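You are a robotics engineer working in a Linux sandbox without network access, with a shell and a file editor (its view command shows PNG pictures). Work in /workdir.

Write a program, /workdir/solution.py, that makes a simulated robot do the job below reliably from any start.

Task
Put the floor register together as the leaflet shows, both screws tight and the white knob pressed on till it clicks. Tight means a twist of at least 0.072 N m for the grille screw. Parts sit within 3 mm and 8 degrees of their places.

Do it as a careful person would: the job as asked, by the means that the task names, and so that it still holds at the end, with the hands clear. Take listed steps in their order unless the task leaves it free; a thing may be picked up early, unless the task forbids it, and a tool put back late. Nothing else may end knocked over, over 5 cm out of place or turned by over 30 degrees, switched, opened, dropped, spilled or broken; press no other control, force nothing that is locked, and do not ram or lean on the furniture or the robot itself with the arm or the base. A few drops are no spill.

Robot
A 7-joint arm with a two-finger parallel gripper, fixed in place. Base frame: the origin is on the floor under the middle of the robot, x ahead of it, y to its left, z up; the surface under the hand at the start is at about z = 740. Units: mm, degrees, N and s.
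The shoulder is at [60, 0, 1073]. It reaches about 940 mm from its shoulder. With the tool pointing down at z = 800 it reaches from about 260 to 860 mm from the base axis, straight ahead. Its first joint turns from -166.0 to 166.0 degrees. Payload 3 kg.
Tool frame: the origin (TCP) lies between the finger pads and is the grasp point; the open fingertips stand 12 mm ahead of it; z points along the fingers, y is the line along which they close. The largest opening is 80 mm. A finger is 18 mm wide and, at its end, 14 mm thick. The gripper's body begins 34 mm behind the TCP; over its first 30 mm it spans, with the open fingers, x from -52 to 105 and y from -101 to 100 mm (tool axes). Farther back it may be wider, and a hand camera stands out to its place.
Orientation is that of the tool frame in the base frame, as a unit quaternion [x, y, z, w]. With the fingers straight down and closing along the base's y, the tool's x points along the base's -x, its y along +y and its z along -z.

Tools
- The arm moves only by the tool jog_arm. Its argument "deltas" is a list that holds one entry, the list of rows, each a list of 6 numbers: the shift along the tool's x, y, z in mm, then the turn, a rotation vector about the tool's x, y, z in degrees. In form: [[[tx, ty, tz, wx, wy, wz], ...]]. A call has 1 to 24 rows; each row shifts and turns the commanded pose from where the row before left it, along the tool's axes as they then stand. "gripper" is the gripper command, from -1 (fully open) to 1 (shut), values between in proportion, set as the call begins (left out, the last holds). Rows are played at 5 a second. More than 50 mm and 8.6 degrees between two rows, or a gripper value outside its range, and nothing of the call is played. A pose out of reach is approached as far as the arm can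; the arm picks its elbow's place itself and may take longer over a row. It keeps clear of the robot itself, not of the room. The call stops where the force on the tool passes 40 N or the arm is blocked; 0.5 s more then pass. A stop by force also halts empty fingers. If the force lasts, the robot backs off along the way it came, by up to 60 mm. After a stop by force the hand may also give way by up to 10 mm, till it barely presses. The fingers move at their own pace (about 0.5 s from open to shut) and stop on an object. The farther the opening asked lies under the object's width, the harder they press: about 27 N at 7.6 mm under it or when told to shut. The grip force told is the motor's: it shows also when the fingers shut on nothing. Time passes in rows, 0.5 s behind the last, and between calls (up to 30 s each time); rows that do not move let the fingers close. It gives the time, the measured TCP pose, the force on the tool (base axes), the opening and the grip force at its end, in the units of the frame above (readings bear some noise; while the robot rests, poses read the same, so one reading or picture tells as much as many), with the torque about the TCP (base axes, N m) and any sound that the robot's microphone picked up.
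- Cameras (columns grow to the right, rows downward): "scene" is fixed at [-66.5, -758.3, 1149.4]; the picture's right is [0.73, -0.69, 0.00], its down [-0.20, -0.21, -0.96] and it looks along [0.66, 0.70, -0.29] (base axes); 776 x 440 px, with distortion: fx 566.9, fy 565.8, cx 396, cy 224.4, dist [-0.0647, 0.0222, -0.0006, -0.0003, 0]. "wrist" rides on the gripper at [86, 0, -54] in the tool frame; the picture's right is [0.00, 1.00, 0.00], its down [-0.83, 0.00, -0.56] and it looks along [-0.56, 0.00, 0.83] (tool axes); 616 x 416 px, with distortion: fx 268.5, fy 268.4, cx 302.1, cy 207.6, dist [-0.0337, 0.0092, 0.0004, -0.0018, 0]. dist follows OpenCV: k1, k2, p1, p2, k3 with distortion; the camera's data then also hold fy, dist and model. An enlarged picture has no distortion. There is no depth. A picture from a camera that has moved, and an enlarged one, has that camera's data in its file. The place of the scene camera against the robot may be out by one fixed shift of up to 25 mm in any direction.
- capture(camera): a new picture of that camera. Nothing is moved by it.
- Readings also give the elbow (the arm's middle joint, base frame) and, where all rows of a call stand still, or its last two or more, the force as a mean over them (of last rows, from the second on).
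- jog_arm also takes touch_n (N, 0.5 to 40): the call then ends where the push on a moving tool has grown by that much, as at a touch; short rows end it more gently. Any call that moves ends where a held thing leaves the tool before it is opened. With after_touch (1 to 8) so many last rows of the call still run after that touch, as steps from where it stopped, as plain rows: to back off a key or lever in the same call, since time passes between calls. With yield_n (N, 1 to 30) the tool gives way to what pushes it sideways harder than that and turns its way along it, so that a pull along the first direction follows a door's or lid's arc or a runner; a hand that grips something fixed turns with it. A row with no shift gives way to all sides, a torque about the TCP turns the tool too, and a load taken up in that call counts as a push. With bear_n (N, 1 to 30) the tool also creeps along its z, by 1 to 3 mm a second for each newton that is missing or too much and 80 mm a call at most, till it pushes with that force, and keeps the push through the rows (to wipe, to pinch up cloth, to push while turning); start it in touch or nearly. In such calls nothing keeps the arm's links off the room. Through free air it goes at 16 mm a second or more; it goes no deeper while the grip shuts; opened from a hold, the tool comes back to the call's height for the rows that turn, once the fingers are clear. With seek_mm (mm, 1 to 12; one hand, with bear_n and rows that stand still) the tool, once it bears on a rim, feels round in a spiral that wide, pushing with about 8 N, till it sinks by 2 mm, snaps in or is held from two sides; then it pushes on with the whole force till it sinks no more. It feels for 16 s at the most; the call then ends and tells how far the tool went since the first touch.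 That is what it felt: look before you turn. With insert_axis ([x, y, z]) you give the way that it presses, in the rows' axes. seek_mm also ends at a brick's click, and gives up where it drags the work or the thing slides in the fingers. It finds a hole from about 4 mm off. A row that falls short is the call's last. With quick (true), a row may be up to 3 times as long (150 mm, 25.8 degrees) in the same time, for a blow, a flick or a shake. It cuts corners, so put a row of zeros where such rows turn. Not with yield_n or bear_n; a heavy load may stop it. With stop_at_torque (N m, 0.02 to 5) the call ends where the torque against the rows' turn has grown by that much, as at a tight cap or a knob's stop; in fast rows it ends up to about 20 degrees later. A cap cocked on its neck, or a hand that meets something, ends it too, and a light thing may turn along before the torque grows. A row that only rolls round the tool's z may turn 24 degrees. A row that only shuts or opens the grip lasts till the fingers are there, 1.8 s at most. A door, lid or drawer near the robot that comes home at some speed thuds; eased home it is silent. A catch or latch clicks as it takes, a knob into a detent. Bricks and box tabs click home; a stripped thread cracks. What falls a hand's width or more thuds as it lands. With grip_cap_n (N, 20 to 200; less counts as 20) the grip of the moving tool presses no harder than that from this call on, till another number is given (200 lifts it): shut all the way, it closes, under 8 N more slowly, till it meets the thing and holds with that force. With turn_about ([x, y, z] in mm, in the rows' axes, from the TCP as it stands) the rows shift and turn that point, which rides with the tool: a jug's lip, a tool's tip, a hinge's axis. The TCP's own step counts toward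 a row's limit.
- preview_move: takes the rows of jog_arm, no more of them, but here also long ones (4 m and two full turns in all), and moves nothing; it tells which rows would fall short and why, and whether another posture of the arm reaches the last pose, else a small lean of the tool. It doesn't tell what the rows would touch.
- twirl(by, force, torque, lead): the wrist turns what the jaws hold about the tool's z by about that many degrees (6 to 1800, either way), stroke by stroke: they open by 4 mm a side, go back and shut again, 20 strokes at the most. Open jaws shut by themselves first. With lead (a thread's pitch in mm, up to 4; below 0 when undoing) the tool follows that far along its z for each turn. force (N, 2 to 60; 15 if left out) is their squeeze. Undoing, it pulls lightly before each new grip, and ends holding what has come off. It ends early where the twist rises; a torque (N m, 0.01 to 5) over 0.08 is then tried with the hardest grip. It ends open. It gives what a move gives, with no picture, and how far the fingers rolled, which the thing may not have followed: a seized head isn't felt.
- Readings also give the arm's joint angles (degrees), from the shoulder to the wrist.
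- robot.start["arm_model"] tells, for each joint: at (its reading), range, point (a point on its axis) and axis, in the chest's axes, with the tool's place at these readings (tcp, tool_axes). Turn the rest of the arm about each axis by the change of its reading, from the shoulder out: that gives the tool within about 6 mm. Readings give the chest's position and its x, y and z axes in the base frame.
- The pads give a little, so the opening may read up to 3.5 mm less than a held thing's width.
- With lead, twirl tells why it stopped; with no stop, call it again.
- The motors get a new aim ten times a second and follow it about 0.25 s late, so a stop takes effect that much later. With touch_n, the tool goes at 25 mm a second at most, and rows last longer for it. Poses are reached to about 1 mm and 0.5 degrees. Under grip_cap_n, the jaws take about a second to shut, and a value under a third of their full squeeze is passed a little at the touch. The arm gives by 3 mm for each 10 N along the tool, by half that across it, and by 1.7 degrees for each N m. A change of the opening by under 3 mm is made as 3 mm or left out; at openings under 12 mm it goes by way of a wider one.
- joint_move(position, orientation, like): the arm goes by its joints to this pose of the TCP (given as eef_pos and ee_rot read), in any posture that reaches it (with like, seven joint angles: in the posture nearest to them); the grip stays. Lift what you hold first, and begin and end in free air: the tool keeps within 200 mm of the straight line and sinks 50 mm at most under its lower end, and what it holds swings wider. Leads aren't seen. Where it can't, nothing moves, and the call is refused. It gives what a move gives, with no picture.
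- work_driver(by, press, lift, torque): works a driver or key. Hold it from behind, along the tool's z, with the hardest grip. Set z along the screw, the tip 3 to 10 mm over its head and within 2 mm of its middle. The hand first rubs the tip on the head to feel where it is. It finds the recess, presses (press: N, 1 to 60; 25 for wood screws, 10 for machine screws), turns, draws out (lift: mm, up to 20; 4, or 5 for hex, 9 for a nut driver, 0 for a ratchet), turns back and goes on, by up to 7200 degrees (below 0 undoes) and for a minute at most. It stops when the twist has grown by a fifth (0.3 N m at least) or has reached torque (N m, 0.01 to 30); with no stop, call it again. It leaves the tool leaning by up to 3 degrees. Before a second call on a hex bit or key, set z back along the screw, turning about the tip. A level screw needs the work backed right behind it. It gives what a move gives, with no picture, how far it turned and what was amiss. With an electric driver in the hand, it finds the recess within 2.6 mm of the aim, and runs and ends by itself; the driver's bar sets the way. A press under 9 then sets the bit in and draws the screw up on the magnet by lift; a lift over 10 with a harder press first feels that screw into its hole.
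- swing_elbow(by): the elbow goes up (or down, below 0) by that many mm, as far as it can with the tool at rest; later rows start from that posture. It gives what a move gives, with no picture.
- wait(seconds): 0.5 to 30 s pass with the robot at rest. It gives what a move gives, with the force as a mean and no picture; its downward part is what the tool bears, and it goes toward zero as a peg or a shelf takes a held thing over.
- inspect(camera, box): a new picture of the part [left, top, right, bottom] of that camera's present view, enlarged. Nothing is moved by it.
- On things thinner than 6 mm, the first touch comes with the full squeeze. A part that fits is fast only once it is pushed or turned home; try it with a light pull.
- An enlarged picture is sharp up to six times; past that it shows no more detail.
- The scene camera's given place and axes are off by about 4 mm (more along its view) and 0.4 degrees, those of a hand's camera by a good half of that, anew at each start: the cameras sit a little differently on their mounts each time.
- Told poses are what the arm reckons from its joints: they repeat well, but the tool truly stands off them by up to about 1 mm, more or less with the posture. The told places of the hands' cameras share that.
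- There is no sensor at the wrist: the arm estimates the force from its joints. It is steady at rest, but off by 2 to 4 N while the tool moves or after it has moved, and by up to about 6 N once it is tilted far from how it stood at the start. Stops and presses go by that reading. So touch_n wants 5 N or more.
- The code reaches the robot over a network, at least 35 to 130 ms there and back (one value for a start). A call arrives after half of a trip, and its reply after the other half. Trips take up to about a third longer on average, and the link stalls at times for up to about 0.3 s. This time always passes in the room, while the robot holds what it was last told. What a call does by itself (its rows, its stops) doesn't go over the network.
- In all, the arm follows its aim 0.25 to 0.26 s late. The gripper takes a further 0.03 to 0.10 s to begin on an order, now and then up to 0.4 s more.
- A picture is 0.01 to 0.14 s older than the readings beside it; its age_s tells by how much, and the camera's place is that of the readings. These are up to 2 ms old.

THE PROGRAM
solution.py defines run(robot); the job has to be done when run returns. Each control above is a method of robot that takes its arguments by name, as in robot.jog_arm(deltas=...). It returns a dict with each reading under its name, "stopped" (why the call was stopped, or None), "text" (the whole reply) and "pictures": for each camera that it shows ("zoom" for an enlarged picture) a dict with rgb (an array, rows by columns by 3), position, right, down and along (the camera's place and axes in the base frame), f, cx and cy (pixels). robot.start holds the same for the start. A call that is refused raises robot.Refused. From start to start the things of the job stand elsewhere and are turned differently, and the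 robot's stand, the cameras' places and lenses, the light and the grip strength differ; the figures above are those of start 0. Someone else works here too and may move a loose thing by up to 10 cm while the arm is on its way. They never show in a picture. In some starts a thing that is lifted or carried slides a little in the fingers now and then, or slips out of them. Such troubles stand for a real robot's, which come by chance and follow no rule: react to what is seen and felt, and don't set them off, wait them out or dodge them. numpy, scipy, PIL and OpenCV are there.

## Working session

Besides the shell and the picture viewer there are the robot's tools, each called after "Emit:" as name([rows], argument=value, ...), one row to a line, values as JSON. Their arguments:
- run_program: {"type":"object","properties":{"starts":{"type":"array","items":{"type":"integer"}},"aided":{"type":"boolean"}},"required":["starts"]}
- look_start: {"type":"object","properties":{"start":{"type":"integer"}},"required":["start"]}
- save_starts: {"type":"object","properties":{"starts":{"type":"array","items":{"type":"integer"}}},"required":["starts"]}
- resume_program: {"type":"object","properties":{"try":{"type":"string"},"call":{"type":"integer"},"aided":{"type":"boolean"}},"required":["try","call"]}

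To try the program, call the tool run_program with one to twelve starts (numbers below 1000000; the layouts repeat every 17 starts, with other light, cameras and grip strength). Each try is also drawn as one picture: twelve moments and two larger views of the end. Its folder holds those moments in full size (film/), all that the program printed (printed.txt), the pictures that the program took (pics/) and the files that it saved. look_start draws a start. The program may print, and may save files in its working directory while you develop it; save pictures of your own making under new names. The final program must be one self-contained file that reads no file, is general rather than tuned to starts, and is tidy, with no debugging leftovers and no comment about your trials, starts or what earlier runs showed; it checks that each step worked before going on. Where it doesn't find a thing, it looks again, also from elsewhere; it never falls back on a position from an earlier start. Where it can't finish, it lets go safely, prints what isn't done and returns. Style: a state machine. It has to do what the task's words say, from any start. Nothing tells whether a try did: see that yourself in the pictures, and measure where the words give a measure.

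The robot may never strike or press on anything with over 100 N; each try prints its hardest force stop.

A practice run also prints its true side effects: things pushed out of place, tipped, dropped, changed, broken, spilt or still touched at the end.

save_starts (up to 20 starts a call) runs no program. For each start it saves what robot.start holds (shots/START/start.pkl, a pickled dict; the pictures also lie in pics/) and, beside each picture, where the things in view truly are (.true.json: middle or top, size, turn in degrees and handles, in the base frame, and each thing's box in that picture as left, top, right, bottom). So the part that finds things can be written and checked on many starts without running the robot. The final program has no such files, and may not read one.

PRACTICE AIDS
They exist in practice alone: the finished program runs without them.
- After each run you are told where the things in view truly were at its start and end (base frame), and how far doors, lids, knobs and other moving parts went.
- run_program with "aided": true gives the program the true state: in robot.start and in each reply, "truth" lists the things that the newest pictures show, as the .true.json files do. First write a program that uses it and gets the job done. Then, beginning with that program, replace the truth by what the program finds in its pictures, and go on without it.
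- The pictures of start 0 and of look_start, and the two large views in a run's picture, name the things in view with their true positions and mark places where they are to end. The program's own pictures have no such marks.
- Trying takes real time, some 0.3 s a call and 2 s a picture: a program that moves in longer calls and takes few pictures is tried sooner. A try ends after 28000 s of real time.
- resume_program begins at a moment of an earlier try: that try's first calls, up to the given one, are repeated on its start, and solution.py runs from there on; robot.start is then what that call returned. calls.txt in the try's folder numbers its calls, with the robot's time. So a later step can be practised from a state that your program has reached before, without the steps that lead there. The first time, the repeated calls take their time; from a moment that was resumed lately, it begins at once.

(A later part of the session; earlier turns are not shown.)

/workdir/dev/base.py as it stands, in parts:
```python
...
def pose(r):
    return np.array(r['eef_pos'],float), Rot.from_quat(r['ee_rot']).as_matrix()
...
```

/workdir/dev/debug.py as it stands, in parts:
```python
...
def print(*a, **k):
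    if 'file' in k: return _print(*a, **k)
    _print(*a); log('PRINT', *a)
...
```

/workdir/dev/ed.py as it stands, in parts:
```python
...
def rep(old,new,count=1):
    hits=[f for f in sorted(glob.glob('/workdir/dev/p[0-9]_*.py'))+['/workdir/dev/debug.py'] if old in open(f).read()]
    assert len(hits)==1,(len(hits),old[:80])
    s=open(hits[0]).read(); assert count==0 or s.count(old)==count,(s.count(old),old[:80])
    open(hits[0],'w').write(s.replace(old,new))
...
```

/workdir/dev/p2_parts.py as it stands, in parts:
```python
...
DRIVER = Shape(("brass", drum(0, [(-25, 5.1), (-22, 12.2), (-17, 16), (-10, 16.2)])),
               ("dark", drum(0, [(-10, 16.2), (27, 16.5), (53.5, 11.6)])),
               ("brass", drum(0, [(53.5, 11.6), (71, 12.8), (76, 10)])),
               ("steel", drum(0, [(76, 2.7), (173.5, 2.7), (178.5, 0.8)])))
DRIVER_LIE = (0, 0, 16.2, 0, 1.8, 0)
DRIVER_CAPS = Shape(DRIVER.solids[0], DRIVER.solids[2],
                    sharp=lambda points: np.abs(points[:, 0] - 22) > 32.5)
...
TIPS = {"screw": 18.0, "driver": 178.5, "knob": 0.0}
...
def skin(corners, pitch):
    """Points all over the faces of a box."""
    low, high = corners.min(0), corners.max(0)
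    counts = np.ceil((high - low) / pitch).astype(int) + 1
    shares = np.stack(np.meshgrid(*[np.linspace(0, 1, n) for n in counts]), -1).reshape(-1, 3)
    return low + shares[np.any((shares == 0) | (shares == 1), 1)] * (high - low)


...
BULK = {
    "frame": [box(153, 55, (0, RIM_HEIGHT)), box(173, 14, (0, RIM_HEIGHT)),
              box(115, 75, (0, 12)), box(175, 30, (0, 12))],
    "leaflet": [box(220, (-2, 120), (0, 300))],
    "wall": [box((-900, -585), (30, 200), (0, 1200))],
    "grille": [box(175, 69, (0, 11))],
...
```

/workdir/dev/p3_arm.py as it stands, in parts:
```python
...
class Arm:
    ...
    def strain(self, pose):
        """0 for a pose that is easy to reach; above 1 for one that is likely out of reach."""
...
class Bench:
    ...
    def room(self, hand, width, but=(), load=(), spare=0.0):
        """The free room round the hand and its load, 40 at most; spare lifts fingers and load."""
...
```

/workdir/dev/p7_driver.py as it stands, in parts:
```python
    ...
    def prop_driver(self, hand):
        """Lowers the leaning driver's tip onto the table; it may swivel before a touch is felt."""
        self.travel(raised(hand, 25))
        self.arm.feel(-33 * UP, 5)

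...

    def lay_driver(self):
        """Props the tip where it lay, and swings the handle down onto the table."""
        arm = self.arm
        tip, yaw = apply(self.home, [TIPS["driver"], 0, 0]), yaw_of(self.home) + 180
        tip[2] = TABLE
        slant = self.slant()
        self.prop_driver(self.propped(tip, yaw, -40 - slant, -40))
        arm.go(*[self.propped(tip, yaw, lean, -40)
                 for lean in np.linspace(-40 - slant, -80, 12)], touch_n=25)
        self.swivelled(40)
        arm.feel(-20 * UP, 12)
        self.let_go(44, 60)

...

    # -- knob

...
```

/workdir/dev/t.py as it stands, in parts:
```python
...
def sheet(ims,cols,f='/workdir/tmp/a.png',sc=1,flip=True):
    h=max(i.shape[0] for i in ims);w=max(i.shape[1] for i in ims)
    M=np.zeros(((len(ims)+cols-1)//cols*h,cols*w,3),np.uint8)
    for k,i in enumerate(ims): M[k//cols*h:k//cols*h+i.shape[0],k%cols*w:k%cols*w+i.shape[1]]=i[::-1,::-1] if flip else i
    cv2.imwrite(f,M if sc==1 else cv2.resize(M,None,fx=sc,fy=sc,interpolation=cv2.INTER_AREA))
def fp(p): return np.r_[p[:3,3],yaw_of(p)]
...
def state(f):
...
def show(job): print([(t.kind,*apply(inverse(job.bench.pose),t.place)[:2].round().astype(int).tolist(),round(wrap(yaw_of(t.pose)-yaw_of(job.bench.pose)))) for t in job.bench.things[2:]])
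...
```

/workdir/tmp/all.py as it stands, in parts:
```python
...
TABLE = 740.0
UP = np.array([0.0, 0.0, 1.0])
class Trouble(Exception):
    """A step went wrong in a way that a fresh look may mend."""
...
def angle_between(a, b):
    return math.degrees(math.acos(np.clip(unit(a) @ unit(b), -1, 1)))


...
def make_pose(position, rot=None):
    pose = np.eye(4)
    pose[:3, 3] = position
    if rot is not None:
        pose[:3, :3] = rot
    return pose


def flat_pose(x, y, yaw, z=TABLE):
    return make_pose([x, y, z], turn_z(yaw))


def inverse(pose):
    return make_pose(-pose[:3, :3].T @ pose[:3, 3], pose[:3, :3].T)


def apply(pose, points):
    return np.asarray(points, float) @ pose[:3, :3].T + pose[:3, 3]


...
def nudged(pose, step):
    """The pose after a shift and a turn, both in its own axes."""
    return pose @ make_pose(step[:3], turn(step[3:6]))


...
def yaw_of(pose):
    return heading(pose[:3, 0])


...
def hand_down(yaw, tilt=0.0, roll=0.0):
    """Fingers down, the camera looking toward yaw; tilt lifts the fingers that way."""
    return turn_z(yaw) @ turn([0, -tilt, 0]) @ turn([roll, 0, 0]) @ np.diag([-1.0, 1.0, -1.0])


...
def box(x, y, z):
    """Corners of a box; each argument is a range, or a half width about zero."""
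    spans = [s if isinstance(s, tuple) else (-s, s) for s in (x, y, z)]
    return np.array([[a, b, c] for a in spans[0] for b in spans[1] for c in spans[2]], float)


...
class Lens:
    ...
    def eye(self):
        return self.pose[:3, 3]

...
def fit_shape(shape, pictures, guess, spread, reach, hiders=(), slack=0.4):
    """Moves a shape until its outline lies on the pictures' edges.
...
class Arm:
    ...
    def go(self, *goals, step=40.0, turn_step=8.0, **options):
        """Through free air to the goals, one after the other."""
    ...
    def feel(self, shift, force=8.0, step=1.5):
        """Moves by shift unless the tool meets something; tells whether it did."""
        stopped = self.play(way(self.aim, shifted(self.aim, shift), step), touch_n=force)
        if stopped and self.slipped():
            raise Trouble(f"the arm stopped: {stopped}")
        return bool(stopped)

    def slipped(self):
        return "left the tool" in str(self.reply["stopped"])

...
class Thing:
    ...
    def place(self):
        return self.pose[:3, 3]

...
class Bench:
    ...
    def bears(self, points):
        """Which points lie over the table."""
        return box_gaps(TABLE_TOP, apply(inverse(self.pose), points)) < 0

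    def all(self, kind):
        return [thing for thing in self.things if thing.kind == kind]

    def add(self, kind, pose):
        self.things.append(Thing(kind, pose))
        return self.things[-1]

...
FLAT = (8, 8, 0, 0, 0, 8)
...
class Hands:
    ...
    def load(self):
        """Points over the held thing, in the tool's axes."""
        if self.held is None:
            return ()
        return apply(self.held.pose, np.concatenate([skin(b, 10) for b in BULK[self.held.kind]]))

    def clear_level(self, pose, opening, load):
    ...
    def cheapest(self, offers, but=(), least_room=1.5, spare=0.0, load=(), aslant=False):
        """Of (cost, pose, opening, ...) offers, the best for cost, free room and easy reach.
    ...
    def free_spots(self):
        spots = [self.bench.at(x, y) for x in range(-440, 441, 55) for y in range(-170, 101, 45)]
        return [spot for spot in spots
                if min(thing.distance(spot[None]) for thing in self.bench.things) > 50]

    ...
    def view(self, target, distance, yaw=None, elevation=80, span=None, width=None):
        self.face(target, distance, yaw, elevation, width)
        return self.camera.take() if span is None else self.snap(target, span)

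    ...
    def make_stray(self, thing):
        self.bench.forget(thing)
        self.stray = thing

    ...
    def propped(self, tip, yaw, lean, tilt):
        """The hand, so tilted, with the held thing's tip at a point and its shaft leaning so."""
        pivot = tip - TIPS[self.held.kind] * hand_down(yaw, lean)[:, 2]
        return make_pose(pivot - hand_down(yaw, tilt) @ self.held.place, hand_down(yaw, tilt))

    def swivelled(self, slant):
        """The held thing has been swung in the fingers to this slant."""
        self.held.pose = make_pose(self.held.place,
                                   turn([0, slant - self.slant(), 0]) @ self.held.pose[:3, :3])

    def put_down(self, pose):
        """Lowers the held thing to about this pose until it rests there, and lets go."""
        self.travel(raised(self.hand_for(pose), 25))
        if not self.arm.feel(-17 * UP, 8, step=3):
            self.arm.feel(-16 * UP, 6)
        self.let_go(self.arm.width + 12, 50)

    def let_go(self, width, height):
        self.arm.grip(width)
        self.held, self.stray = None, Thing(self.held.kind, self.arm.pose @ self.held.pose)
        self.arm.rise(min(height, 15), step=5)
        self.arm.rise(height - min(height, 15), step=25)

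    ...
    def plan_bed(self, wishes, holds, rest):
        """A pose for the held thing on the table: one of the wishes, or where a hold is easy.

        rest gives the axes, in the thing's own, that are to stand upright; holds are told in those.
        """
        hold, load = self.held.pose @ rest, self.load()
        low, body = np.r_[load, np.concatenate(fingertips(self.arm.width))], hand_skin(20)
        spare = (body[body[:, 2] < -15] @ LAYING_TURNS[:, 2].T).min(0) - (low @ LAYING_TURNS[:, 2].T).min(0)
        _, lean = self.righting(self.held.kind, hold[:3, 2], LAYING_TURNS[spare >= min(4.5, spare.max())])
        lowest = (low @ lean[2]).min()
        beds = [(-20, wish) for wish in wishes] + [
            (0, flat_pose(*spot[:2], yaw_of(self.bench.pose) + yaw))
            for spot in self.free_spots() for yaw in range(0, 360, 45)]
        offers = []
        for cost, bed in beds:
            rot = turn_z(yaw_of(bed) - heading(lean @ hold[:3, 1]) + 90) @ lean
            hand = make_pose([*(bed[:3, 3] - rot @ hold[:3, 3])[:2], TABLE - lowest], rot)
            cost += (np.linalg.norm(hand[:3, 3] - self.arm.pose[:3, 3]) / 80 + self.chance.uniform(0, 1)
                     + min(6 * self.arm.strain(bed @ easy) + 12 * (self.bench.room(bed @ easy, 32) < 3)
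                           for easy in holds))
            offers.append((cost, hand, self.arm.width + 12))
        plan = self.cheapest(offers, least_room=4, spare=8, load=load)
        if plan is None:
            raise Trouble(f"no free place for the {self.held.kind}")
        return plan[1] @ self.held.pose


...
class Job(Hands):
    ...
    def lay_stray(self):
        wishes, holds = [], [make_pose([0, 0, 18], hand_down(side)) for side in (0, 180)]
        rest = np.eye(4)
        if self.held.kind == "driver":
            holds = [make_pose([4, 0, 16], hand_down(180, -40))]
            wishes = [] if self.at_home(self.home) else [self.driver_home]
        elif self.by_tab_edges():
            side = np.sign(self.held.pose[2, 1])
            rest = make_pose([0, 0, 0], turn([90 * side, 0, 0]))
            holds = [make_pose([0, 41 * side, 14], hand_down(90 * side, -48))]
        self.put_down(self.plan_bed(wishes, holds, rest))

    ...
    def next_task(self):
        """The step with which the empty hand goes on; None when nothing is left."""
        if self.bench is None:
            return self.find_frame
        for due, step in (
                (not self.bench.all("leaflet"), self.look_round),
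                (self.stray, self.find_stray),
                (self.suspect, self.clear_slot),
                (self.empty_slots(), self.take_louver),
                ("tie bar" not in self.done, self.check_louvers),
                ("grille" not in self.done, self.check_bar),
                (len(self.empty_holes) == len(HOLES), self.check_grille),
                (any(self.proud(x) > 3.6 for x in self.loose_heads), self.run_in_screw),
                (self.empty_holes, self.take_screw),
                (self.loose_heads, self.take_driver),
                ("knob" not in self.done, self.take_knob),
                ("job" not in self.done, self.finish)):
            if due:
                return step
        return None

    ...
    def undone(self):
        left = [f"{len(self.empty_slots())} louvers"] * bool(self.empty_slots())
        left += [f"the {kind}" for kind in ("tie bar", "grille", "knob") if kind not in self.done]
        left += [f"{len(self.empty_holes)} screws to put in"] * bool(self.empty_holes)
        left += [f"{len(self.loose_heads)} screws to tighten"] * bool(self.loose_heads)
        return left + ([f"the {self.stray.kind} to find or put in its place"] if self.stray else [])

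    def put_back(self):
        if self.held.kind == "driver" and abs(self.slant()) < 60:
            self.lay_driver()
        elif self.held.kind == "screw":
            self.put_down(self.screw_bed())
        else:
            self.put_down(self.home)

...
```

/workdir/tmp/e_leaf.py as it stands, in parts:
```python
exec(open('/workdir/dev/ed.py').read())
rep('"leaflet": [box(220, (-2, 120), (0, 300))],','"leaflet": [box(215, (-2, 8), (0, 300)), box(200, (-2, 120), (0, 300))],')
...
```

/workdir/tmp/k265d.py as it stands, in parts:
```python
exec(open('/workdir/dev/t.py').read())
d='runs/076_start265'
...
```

View /workdir/tmp/a.png

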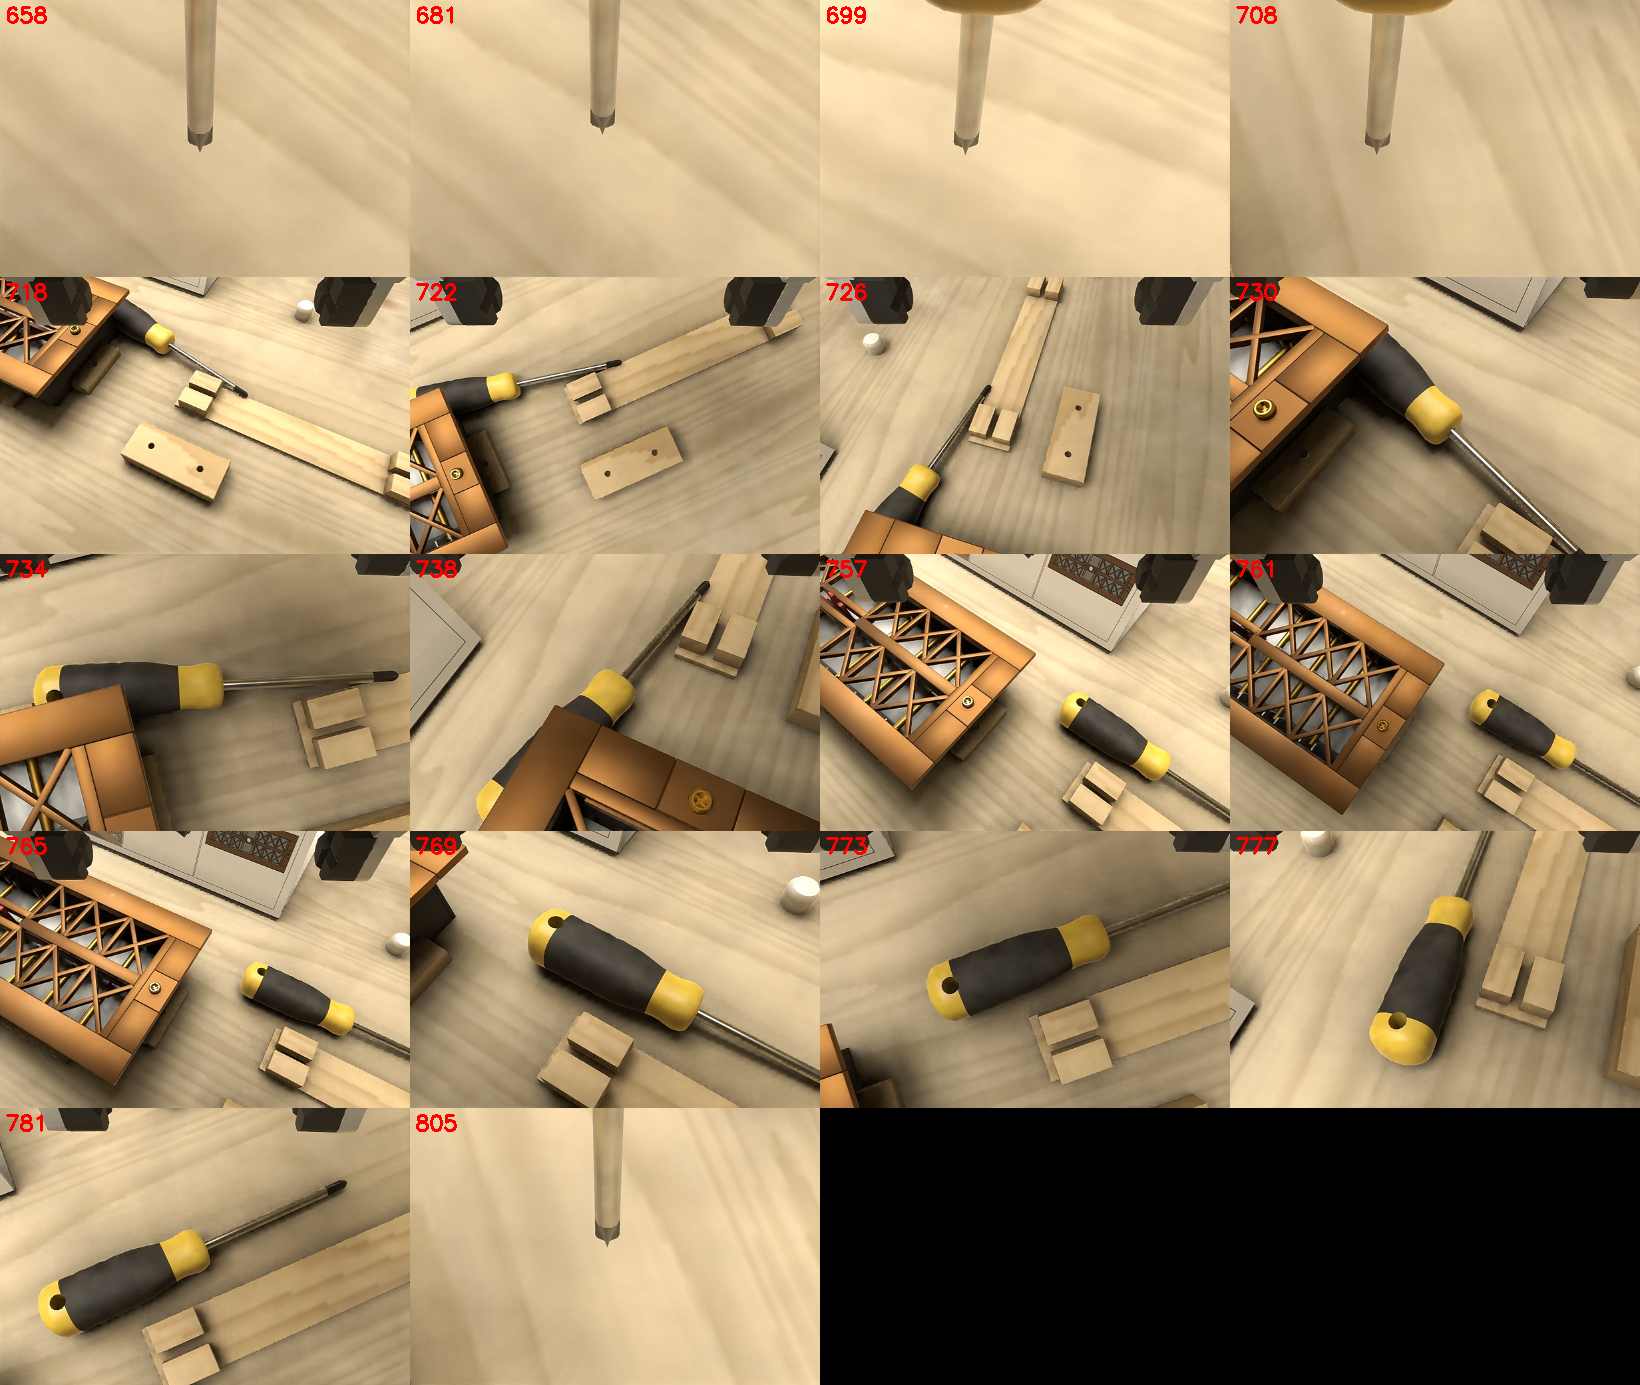

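```bash
cd /workdir && python3 - <<'E'
exec(open('/workdir/dev/t.py').read())
d='runs/078_start279/pics/'
fs=sorted(glob.glob(d+'*.png'),key=lambda f:int(os.path.basename(f).split('_')[0]))
fs=[f for f in fs if int(os.path.basename(f).split('_')[0])>470]
print(len(fs),[os.path.basename(f)[:-4] for f in fs])
sel=fs[:16]+fs[16::6]
ims=[]
for f in sel[:36]:
    im=cv2.imread(f); im=cv2.resize(im,(270,182))[::-1,::-1].copy(); cv2.putText(im,os.path.basename(f)[:-9],(5,22),0,.7,(0,0,255),2); ims.append(im)
sheet(ims,6,flip=False)
E
grep -n -E "STEP (take_driver|find_stray|take_stray|lay_stray|return_driver)" runs/076_start262/log.txt; grep -n "MOST_VISITS =" dev/p*.py; grep -n -A14 "def strain" dev/p3_arm.py; grep -n -A22 "def room" dev/p*.py; grep -n -A32 "def go" dev/p3_arm.py
```

```text
106 ['476_zoom', '480_zoom', '486_zoom', '490_zoom', '494_zoom', '498_zoom', '502_zoom', '507_zoom', '532_zoom', '536_zoom', '540_zoom', '544_zoom', '548_zoom', '552_zoom', '556_zoom', '579_zoom', '583_zoom', '602_zoom', '606_zoom', '625_zoom', '629_zoom', '655_zoom', '659_zoom', '663_zoom', '667_zoom', '671_zoom', '675_zoom', '679_zoom', '700_zoom', '704_zoom', '708_zoom', '712_zoom', '716_zoom', '720_zoom', '742_zoom', '746_zoom', '750_zoom', '754_zoom', '758_zoom', '762_zoom', '784_zoom', '788_zoom', '792_zoom', '796_zoom', '800_zoom', '804_zoom', '825_zoom', '829_zoom', '834_zoom', '838_zoom', '842_zoom', '846_zoom', '866_zoom', '870_zoom', '874_zoom', '878_zoom', '882_zoom', '886_zoom', '907_zoom', '911_zoom', '915_zoom', '919_zoom', '923_zoom', '927_zoom', '949_zoom', '953_zoom', '957_zoom', '961_zoom', '965_zoom', '969_zoom', '990_zoom', '994_zoom', '998_zoom', '1002_zoom', '1006_zoom', '1011_zoom', '1031_zoom', '1035_zoom', '1039_zoom', '1043_zoom', '1047_zoom', '1051_zoom', '1075_zoom',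 '1079_zoom', '1083_zoom', '1087_zoom', '1091_zoom', '1095_zoom', '1118_zoom', '1122_zoom', '1126_zoom', '1130_zoom', '1134_zoom', '1139_zoom', '1161_zoom', '1165_zoom', '1169_zoom', '1173_zoom', '1177_zoom', '1181_zoom', '1205_zoom', '1209_zoom', '1213_zoom', '1217_zoom', '1221_zoom', '1225_zoom']
171:[273 432s] STEP find_stray
248:[430 865s] STEP take_driver
252:[436 873s] STEP find_stray
257:[460 903s] STEP take_stray
262:[472 928s] STEP lay_stray
267:[480 945s] STEP find_stray
271:[504 976s] STEP take_driver
289:[532 1030s] STEP find_stray
293:[556 1058s] STEP take_stray
298:[568 1084s] STEP lay_stray
303:[576 1104s] STEP find_stray
307:[600 1135s] STEP take_driver
362:[681 1392s] STEP return_driver
372:[697 1430s] STEP find_stray
375:[713 1447s] STEP take_stray
380:[723 1470s] STEP lay_stray
385:[730 1483s] STEP find_stray
dev/p5_steps.py:15:MOST_VISITS = 14
43:    def strain(self, pose):
44-        """0 for a pose that is easy to reach; above 1 for one that is likely out of reach."""
45-        fingers = pose[:3, 2]
46-        back = self.shoulder - (pose[:3, 3] - 207 * fingers)
47-        back -= 88 * unit(back - (back @ fingers) * fingers)
48-        stretch = np.linalg.norm(back)
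49-        twist = abs(hand_yaw(pose) - heading(pose[:3, 3]) - 45)
50-        slope = math.acos(min(1, (stretch ** 2 + 48200) / (786 * stretch))) + math.asin(back[2] / stretch)
51-        bend = math.degrees(slope + math.atan2(-fingers[:2] @ unit(back[:2]), -fingers[2]))
52-        return max(0, (stretch - 670) / 44, (300 - stretch) / 80, (twist - 125) / 31, (bend - 98) / 27)
53-
54-    def shortfall(self, poses):
55-        """0 if the arm can run through the poses, 1 if it lags on the way, 2 if it misses the last."""
56-        picks = np.unique(np.linspace(len(poses) - 1, 0, 24).round().astype(int))
57-        stops = [self.aim] + [poses[pick] for pick in picks]
dev/p3_arm.py:278:    def room(self, hand, width, but=(), load=(), spare=0.0):
dev/p3_arm.py-279-        """The free room round the hand and its load, 40 at most; spare lifts fingers and load."""
dev/p3_arm.py-280-        local = hand_skin(2 * math.ceil(width / 2))
dev/p3_arm.py-281-        points = apply(hand, local)
dev/p3_arm.py-282-        fingers = local[:, 2] > -15
dev/p3_arm.py-283-        points[fingers, 2] += spare
dev/p3_arm.py-284-        room = min(40.0, points[~fingers, 2].min() - TABLE)
dev/p3_arm.py-285-        if len(load):
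dev/p3_arm.py-286-            points = np.r_[points, apply(hand, load) + spare * UP]
dev/p3_arm.py-287-            room = min(room, points[:, 2].min() - TABLE)
dev/p3_arm.py-288-        for thing in self.things:
dev/p3_arm.py-289-            if thing not in but:
dev/p3_arm.py-290-                corners = np.concatenate(thing.solids())
dev/p3_arm.py-291-                low, high = corners.min(0) - max(room, 0), corners.max(0) + max(room, 0)
dev/p3_arm.py-292-                near = points[np.all((points > low) & (points < high), 1)]
dev/p3_arm.py-293-                if len(near):
dev/p3_arm.py-294-                    room = min(room, thing.distance(near, hollow=True))
dev/p3_arm.py-295-        return room
dev/p3_arm.py-296-
dev/p3_arm.py-297-    def way_round(self, start, goal, margin):
dev/p3_arm.py-298-        """The corners of a short way that keeps from over the register as far as it can."""
dev/p3_arm.py-299-        ends = apply(inverse(self.pose), [start, goal])[:, :2]
dev/p3_arm.py-300-        half = np.array([175, 69]) + margin
79:    def go(self, *goals, step=40.0, turn_step=8.0, **options):
80-        """Through free air to the goals, one after the other."""
81-        poses = [self.aim]
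82-        for goal in goals:
83-            poses += way(poses[-1], goal, step, turn_step)
84-        stopped = self.play(poses[1:] + poses[-1:] * 2, **options)
85-        if stopped:
86-            raise Trouble(f"the arm stopped: {stopped}")
87-        miss = offset(self.pose, self.aim)
88-        if np.linalg.norm(miss[:3]) > 5 or np.linalg.norm(miss[3:]) > 2.5:
89-            self.aim = self.pose
90-            if np.linalg.norm(miss[:3]) > 15 or np.linalg.norm(miss[3:]) > 5:
91-                raise OutOfReach("the arm did not reach its pose")
92-
93-    def settle(self, goal, within=(0.7, 0.5, 0.8), tries=4, **options):
94-        """Goes to a near goal and corrects until the readings agree with it."""
95-        self.go(goal, step=10, **options)
96-        for _ in range(tries):
97-            miss = offset(self.pose, goal)
98-            if np.all(np.abs(miss[:3]) < within) and np.linalg.norm(miss[3:]) < 0.4:
99-                break
100-            self.go(nudged(self.aim, miss), step=10, **options)
101-
102-    def feel(self, shift, force=8.0, step=1.5):
103-        """Moves by shift unless the tool meets something; tells whether it did."""
104-        stopped = self.play(way(self.aim, shifted(self.aim, shift), step), touch_n=force)
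105-        if stopped and self.slipped():
106-            raise Trouble(f"the arm stopped: {stopped}")
107-        return bool(stopped)
108-
109-    def slipped(self):
110-        return "left the tool" in str(self.reply["stopped"])
111-
```

View /workdir/tmp/a.png

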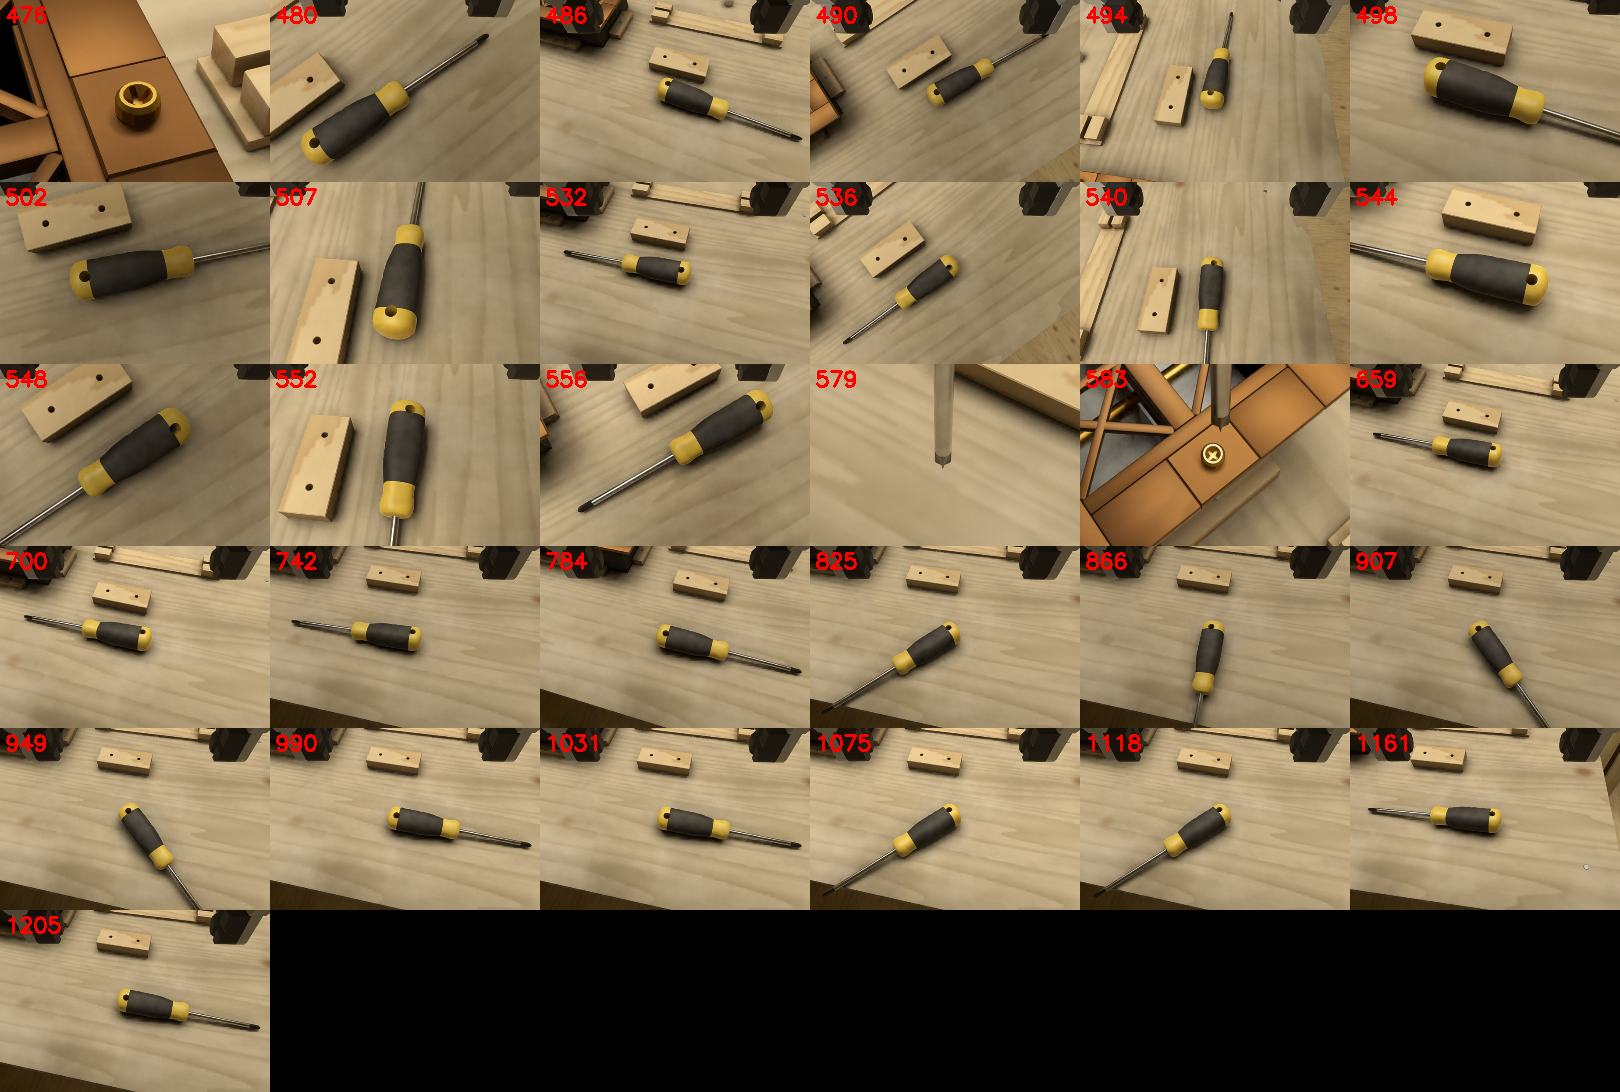

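```bash
cd /workdir && sed -n 60,135p dev/p2_parts.py; sed -n 20,42p dev/p3_arm.py; sed -n 57,78p dev/p3_arm.py; python3 - <<'E'
exec(open('/workdir/dev/t.py').read())
d='runs/076_start262'
job=state(d+'/state436.pkl'); show(job)
drv=job.stray; print(fp(drv.pose), fp(job.driver_home))
for tilt in (-40,-32,-24,-12):
    g=make_pose(apply(drv.pose,[4,0,0]),hand_down(yaw_of(drv.pose)+180,tilt))
    print(tilt,round(job.arm.strain(g),2),[round(job.bench.room(g,w),1) for w in (46,41)],[round(job.bench.room(nudged(g,[0,y,0,0,0,0]),44),1) for y in (-4,-2,2,4)])
E
```

```text
def fingertips(width):
    """The rounded ends of both fingers, in the tool's axes."""
    side = [(8.5, -9), (8.5, 8), (7.6, 11.1), (5.6, 12.3), (3, 12.5)]
    tip = np.array([[s * x, y, z] for x, z in side for s in (1, -1)
                    for y in (width / 2, width / 2 + 11)])
    return [tip, tip * [1, -1, 1]]


def finger_solids(width):
    """All of the fingers that can hide something from the wrist camera."""
    pad = box(9, (width / 2, width / 2 + 15), (-10, 12.5))
    shank = box(11, (width / 2, width / 2 + 27), (-36, -9))
    return [solid * [1, side, 1] for solid in (pad, shank) for side in (1, -1)]


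def skin(corners, pitch):
    """Points all over the faces of a box."""
    low, high = corners.min(0), corners.max(0)
    counts = np.ceil((high - low) / pitch).astype(int) + 1
    shares = np.stack(np.meshgrid(*[np.linspace(0, 1, n) for n in counts]), -1).reshape(-1, 3)
    return low + shares[np.any((shares == 0) | (shares == 1), 1)] * (high - low)


@functools.lru_cache(maxsize=None)
def hand_skin(width):
    """Points over the fingers, the gripper's body, its plug, the camera and the wrist."""
    inner = width / 2
    finger = np.concatenate([skin(box(6, (inner, inner + 14), (9, 12.5)), 4),
                             skin(box(8.5, (inner, inner + 14), (-9, 10)), 4),
                             skin(box(10, (inner + 2, inner + 19), (-20, -9)), 6),
                             skin(box(11, (inner + 2, inner + 27), (-34, -20)), 7)])
    return np.concatenate([finger, finger * [1, -1, 1],
                           skin(box(22, 101, (-48, -34)), 8), skin(box(27, 101, (-68, -48)), 12),
                           skin(box(32, 101, (-130, -68)), 16),
                           skin(box((-52, -32), 20, (-95, -46)), 10),
                           skin(box((68, 108), 20, (-80, -37)), 10),
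                           skin(box((32, 70), 20, (-90, -55)), 14),
                           skin(box(55, 55, (-290, -130)), 28)])


# The room that each kind of thing takes, as boxes in its own axes.
BULK = {
    "frame": [box(153, 55, (0, RIM_HEIGHT)), box(173, 14, (0, RIM_HEIGHT)),
              box(115, 75, (0, 12)), box(175, 30, (0, 12))],
    "leaflet": [box(220, (-2, 120), (0, 300))],
    "wall": [box((-900, -585), (30, 200), (0, 1200))],
    "grille": [box(175, 69, (0, 11))],
    "tie bar": [box(138, 2, (0, 20)), box(8, 5, (0, 54))],
    "stand": [box(122, 20, (0, 18))],
    "driver": [box((-24, 81), 17, 17), box((81, 180), 4, 4)],
    "louver": [box((-20, -14), 51, (0, 5.2)), box((-15, 20), 44.5, (0, 1.5)), box(8, 6, (0, 21))],
    "knob": [box(10, 10, (0, 18))],
    "block": [box(46, 19, (0, 19))],
    "screw": [box((-2, 18), 4.5, 4.5)],
    "head": [box(5, 5, (0, 9))],
}
BULK["fitted louver"] = BULK["louver"]
TABLE_TOP = box((-575, 555), (-272, 395), 999)
HOLLOWS = {"frame": box(150, 49, 500), "grille": box(30, 47, 500)}
    """Moves the tool. pose is where it stands, aim where it was last sent."""

    def __init__(self, robot):
        self.robot = robot
        self.sounds = []
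        self.take(robot.start)
        self.aim = self.pose
        self.wrist_range = robot.start["arm_model"]["range"][6]
        chest = np.array(robot.start["chest position"], float)
        self.shoulder = chest + robot.start["arm_model"]["point"][1] @ np.array(
            robot.start["chest axes"], float)

    def take(self, reply):
        self.reply = reply
        self.pose = make_pose(reply["eef_pos"], Rotation.from_quat(reply["ee_rot"]).as_matrix())
        self.width = float(reply["grip_width"])
        if reply.get("heard"):
            self.sounds.append(str(reply["heard"]))

    @property
    def height(self):
        return self.pose[2, 3] - TABLE

        stops = [self.aim] + [poses[pick] for pick in picks]
        rows = [offset(a, b).tolist() for a, b in zip(stops, stops[1:])]
        told = self.robot.preview_move(deltas=[rows]).get("would fall short")
        if not told:
            return 0
        return 2 if str(len(rows)) in re.findall(r"\d+", told.split("(")[0]) else 1

    def play(self, poses, **options):
        """Runs through the poses and tells why it stopped early, or None."""
        for first in range(0, len(poses), 24):
            chunk = [self.aim] + poses[first:first + 24]
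            rows = [offset(a, b).tolist() for a, b in zip(chunk, chunk[1:])]
            self.take(self.robot.jog_arm(deltas=[rows], **options))
            self.aim = chunk[-1]
            if self.reply["stopped"]:
                self.aim = self.pose
                return self.reply["stopped"]
        return None

    def rest(self, seconds=0.5):
        self.take(self.robot.wait(seconds=seconds))

[('leaflet', 7, 166, 3), ('knob', 339, 121, 0), ('block', 290, -54, 0), ('fitted louver', 84, 0, 0), ('fitted louver', 126, 0, 0), ('fitted louver', -126, 0, 0), ('fitted louver', -84, 0, 0), ('fitted louver', -42, 0, 0), ('fitted louver', 0, 0, 0), ('fitted louver', 42, 0, 0), ('stand', 327, 52, 1), ('tie bar', 0, 0, 0), ('grille', -1, 0, 0), ('head', -164, 0, 45), ('head', 162, 1, 45)]
[624.9  132.66 756.21 -49.31] [624.9  132.66 756.21 -49.31]
-40 0 [-2.4, -2.4] [-5.1, -3.3, -2.4, -2.4]
-32 0 [-2.3, -0.6] [-5.1, -3.2, -0.6, -0.6]
-24 0 [-2.2, -0.3] [-5.1, -3.2, 0.7, 1.2]
-12 0 [-2.2, -0.2] [-5.1, -3.2, 0.8, 2.7]
```

```bash
cd /workdir && grep -n "DRIVER_LIE =\|^TIPS\|MOST_SLANT =" dev/p*.py; grep -n -A4 "def bears" dev/p*.py; sed -n 1,45p dev/p5_steps.py; grep -n "plan_bed\|driver_home\|at_home" dev/p*.py
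```

```text
dev/p2_parts.py:47:DRIVER_LIE = (0, 0, 16.2, 0, 1.8, 0)
dev/p2_parts.py:52:TIPS = {"screw": 18.0, "driver": 178.5, "knob": 0.0}
dev/p5_steps.py:14:MOST_SLANT = 4.0
dev/p3_arm.py:245:    def bears(self, points):
dev/p3_arm.py-246-        """Which points lie over the table."""
dev/p3_arm.py-247-        return box_gaps(TABLE_TOP, apply(inverse(self.pose), points)) < 0
dev/p3_arm.py-248-
dev/p3_arm.py-249-    def all(self, kind):


# ---------------------------------------------------------------- the job

SLOTS = [-126.0 + 42 * k for k in range(7)]
HOLES = [-163.0, 163.0]
LEDGE, BAR_LEVEL, GRILLE_LEVEL, PLATE, KNOB_LEVEL, STEM_TOP = 12.0, 19.0, 50.0, 61.0, 63.0, 72.0
HEAD_HEIGHT, KNOB_HEIGHT = 4.0, 18.0
HOLE_TO_END, STAND_FLOOR = 14.4, 5.0
# How far a thing may be raised, rolled and pitched, and still be taken in the usual way.
LEANS = {"grille": (3.5, 2.5, 1.2), "tie bar": (4, 11, 2.5), "knob": (5, 8, 5)}
THREAD_PITCH, THREAD_LENGTH = 0.8, 5.0
TIGHT = 0.15
MOST_SLANT = 4.0
MOST_VISITS = 14


class Job(Hands):
    """A state machine: each step does one thing, checks it and names the next step.

    A step that names none leaves the choice to next_task.
    """

    def __init__(self, robot):
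        super().__init__(robot)
        self.frame, self.grille = None, None
        self.fitted = {}
        self.suspect = None
        self.empty_holes = list(HOLES)
        self.loose_heads = {}
        self.driver_home = None
        self.done = set()
        # A fit or a plan that has nothing to go by ends in a ValueError.
        self.troubles = (Trouble, robot.Refused, ValueError)

    def wanted(self):
        counts = {"grille": 1, "tie bar": 1, "driver": 1, "louver": len(self.empty_slots()),
                  "knob": 1, "block": 1}
        return {kind: 0 if kind in self.done else count for kind, count in counts.items()}

    def empty_slots(self):
        return [x for x in SLOTS if x not in self.fitted]

    def in_frame(self, x, z):
        return nudged(self.frame, [x, 0, z, 0, 0, 0])
dev/p4_job.py:757:    def plan_bed(self, wishes, holds, rest):
dev/p5_steps.py:31:        self.driver_home = None
dev/p7_driver.py:15:        if self.driver_home is None:
dev/p7_driver.py:16:            self.driver_home = driver.pose
dev/p7_driver.py:147:        if fit.score > 0.4 and self.at_home(fit.pose):
dev/p7_driver.py:151:    def at_home(self, driver_pose):
dev/p7_driver.py:152:        home = driver_pose if self.driver_home is None else self.driver_home
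dev/p9_run.py:39:            return self.at_home(usual)
dev/p9_run.py:123:            wishes = [] if self.at_home(self.home) else [self.driver_home]
dev/p9_run.py:128:        self.put_down(self.plan_bed(wishes, holds, rest))
```

```bash
cd /workdir && python3 - <<'E'
exec(open('/workdir/dev/ed.py').read())
rep('''    def plan_bed(self, wishes, holds, rest):
        """A pose for the held thing on the table: one of the wishes, or where a hold is easy.
''','''    def free_beds(self):
        """(cost, bed): level poses on the free parts of the table."""
        return [(0, flat_pose(*spot[:2], yaw_of(self.bench.pose) + yaw))
                for spot in self.free_spots() for yaw in range(0, 360, 45)]

    def plan_bed(self, beds, holds, rest):
        """A pose for the held thing on the table: of (cost, bed) offers, one where a hold is easy.
''')
rep('''        beds = [(-20, wish) for wish in wishes] + [
            (0, flat_pose(*spot[:2], yaw_of(self.bench.pose) + yaw))
            for spot in self.free_spots() for yaw in range(0, 360, 45)]
''','')
rep('''        wishes, holds = [], [make_pose([0, 0, 18], hand_down(side)) for side in (0, 180)]
''','''        beds, holds = self.free_beds(), [make_pose([0, 0, 18], hand_down(side)) for side in (0, 180)]
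''')
rep('''            holds = [make_pose([4, 0, 16], hand_down(180, -40))]
            wishes = [] if self.at_home(self.home) else [self.driver_home]
''','''            beds, holds = self.driver_beds(homeward=not self.loose_heads), [DRIVER_HOLD]
''')
rep('self.put_down(self.plan_bed(wishes, holds, rest))','self.put_down(self.plan_bed(beds, holds, rest))')
rep('''MOST_SLANT = 4.0
''','''MOST_SLANT = 4.0
# The hand on the driver's handle, told from the table under the handle.
DRIVER_HOLD = make_pose([4, 0, 16], hand_down(180, -40))
''')
s=open('dev/p7_driver.py').read()
a=s.index('    def lay_driver(self):'); b=s.index('    # -- knob')
s=s[:a]+'''    def driver_beds(self, homeward):
        """(cost, bed): where the driver can lie; if homeward, best at or next to its first place."""
        beds = self.free_beds()
        if homeward and self.driver_home is not None:
            home = flat_pose(*self.driver_home[:2, 3], yaw_of(self.driver_home))
            beds += [(math.hypot(x, y, 2 * yaw) / 8 - 40, nudged(home, [x, y, 0, 0, 0, yaw]))
                     for x, y, yaw in itertools.product((0, 12, -12), (0, 9, -9, 18, -18), (0, 6, -6))]
        return [(cost, bed) for cost, bed in beds
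                if self.bench.bears(apply(bed, [TIPS["driver"], 0, 0]) + box(8, 8, 0)).all()]

    def lay_driver(self):
        """Props the tip on the table and swings the handle down; tells where the driver lies."""
        arm, slant = self.arm, self.slant()
        lying = inverse(DRIVER_HOLD) @ nudged(np.eye(4), DRIVER_LIE)
        offers = [(cost + np.linalg.norm(bed[:3, 3] - arm.pose[:3, 3]) / 300, bed @ DRIVER_HOLD, 44)
                  for cost, bed in self.driver_beds(homeward=True)]
        plan = self.cheapest(offers, least_room=3, spare=8, load=apply(lying, bulk_skin("driver")))
        if plan is None:
            raise Trouble("no free place for the driver")
        bed = plan[1] @ lying
        tip, yaw = np.r_[apply(bed, [TIPS["driver"], 0, 0])[:2], TABLE], yaw_of(bed) + 180
        try:
            self.prop_driver(self.propped(tip, yaw, -40 - slant, -40))
            arm.go(*[self.propped(tip, yaw, lean, -40)
                     for lean in np.linspace(-40 - slant, -80, 12)], touch_n=25)
            arm.feel(-20 * UP, 12)
        except Trouble:
            self.mishaps.append(plan[1])
            # A touch when the handle is nearly down ends the swing just as well.
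            if arm.height > 45 or arm.slipped():
                raise
        self.swivelled(40)
        self.let_go(44, 60)
        return bed

    def return_driver(self):
        bed = self.lay_driver()
        picture = self.view(apply(bed, DRIVER.middle), 230, span=125, width=50)
        fit = fit_shape(DRIVER_CAPS, [picture], bed, FLAT, 10)
        if fit.score > 0.4:
            self.bench.add("driver", fit.pose)
            self.stray = None

    def at_home(self, driver_pose):
        home = driver_pose if self.driver_home is None else self.driver_home
        return (np.linalg.norm(apply(driver_pose, DRIVER.middle) - apply(home, DRIVER.middle)) < 38
                and angle_between(driver_pose[:3, 0], home[:3, 0]) < 20)

    def misplaced_drivers(self):
        return [driver for driver in self.bench.all("driver") if not self.at_home(driver.pose)]

    def fetch_driver(self):
        """Has a driver that lies off its first place taken up again."""
        self.make_stray(self.misplaced_drivers()[0])

'''+s[b:]
open('dev/p7_driver.py','w').write(s)
rep('''            return self.at_home(usual)
''','''            return "knob" not in self.done or self.at_home(usual)
''')
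rep('''                ("knob" not in self.done, self.take_knob),
''','''                ("knob" not in self.done, self.take_knob),
                (self.misplaced_drivers(), self.fetch_driver),
''')
rep('''        return left + ([f"the {self.stray.kind} to find or put in its place"] if self.stray else [])
''','''        astray = {self.stray.kind} if self.stray else set()
        if self.driver_home is not None and (self.misplaced_drivers() or not self.bench.all("driver")):
            astray.add("driver")
        return left + [f"the {kind} to find or put in its place" for kind in astray]
''')
rep('''abs(self.slant()) < 60:''','''abs(self.slant()) < 45:''')
rep('''        return apply(self.held.pose, np.concatenate([skin(b, 10) for b in BULK[self.held.kind]]))
''','''        return apply(self.held.pose, bulk_skin(self.held.kind))
''')
E
grep -n -B2 -A6 "^HOLLOWS" dev/p2_parts.py; sed -n 135,150p dev/p2_parts.py; cat dev/ed.py
```

```text
118-BULK["fitted louver"] = BULK["louver"]
119-TABLE_TOP = box((-575, 555), (-272, 395), 999)
120:HOLLOWS = {"frame": box(150, 49, 500), "grille": box(30, 47, 500)}
import glob
def rep(old,new,count=1):
    hits=[f for f in sorted(glob.glob('/workdir/dev/p[0-9]_*.py'))+['/workdir/dev/debug.py'] if old in open(f).read()]
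    assert len(hits)==1,(len(hits),old[:80])
    s=open(hits[0]).read(); assert count==0 or s.count(old)==count,(s.count(old),old[:80])
    open(hits[0],'w').write(s.replace(old,new))
def between(start,end,new):
    hits=[f for f in sorted(glob.glob('/workdir/dev/p[0-9]_*.py')) if start in open(f).read()]
    assert len(hits)==1,(len(hits),start)
    s=open(hits[0]).read(); i=s.index(start); j=s.index(end,i+1) if end else len(s)
    open(hits[0],'w').write(s[:i]+new+s[j:])
```

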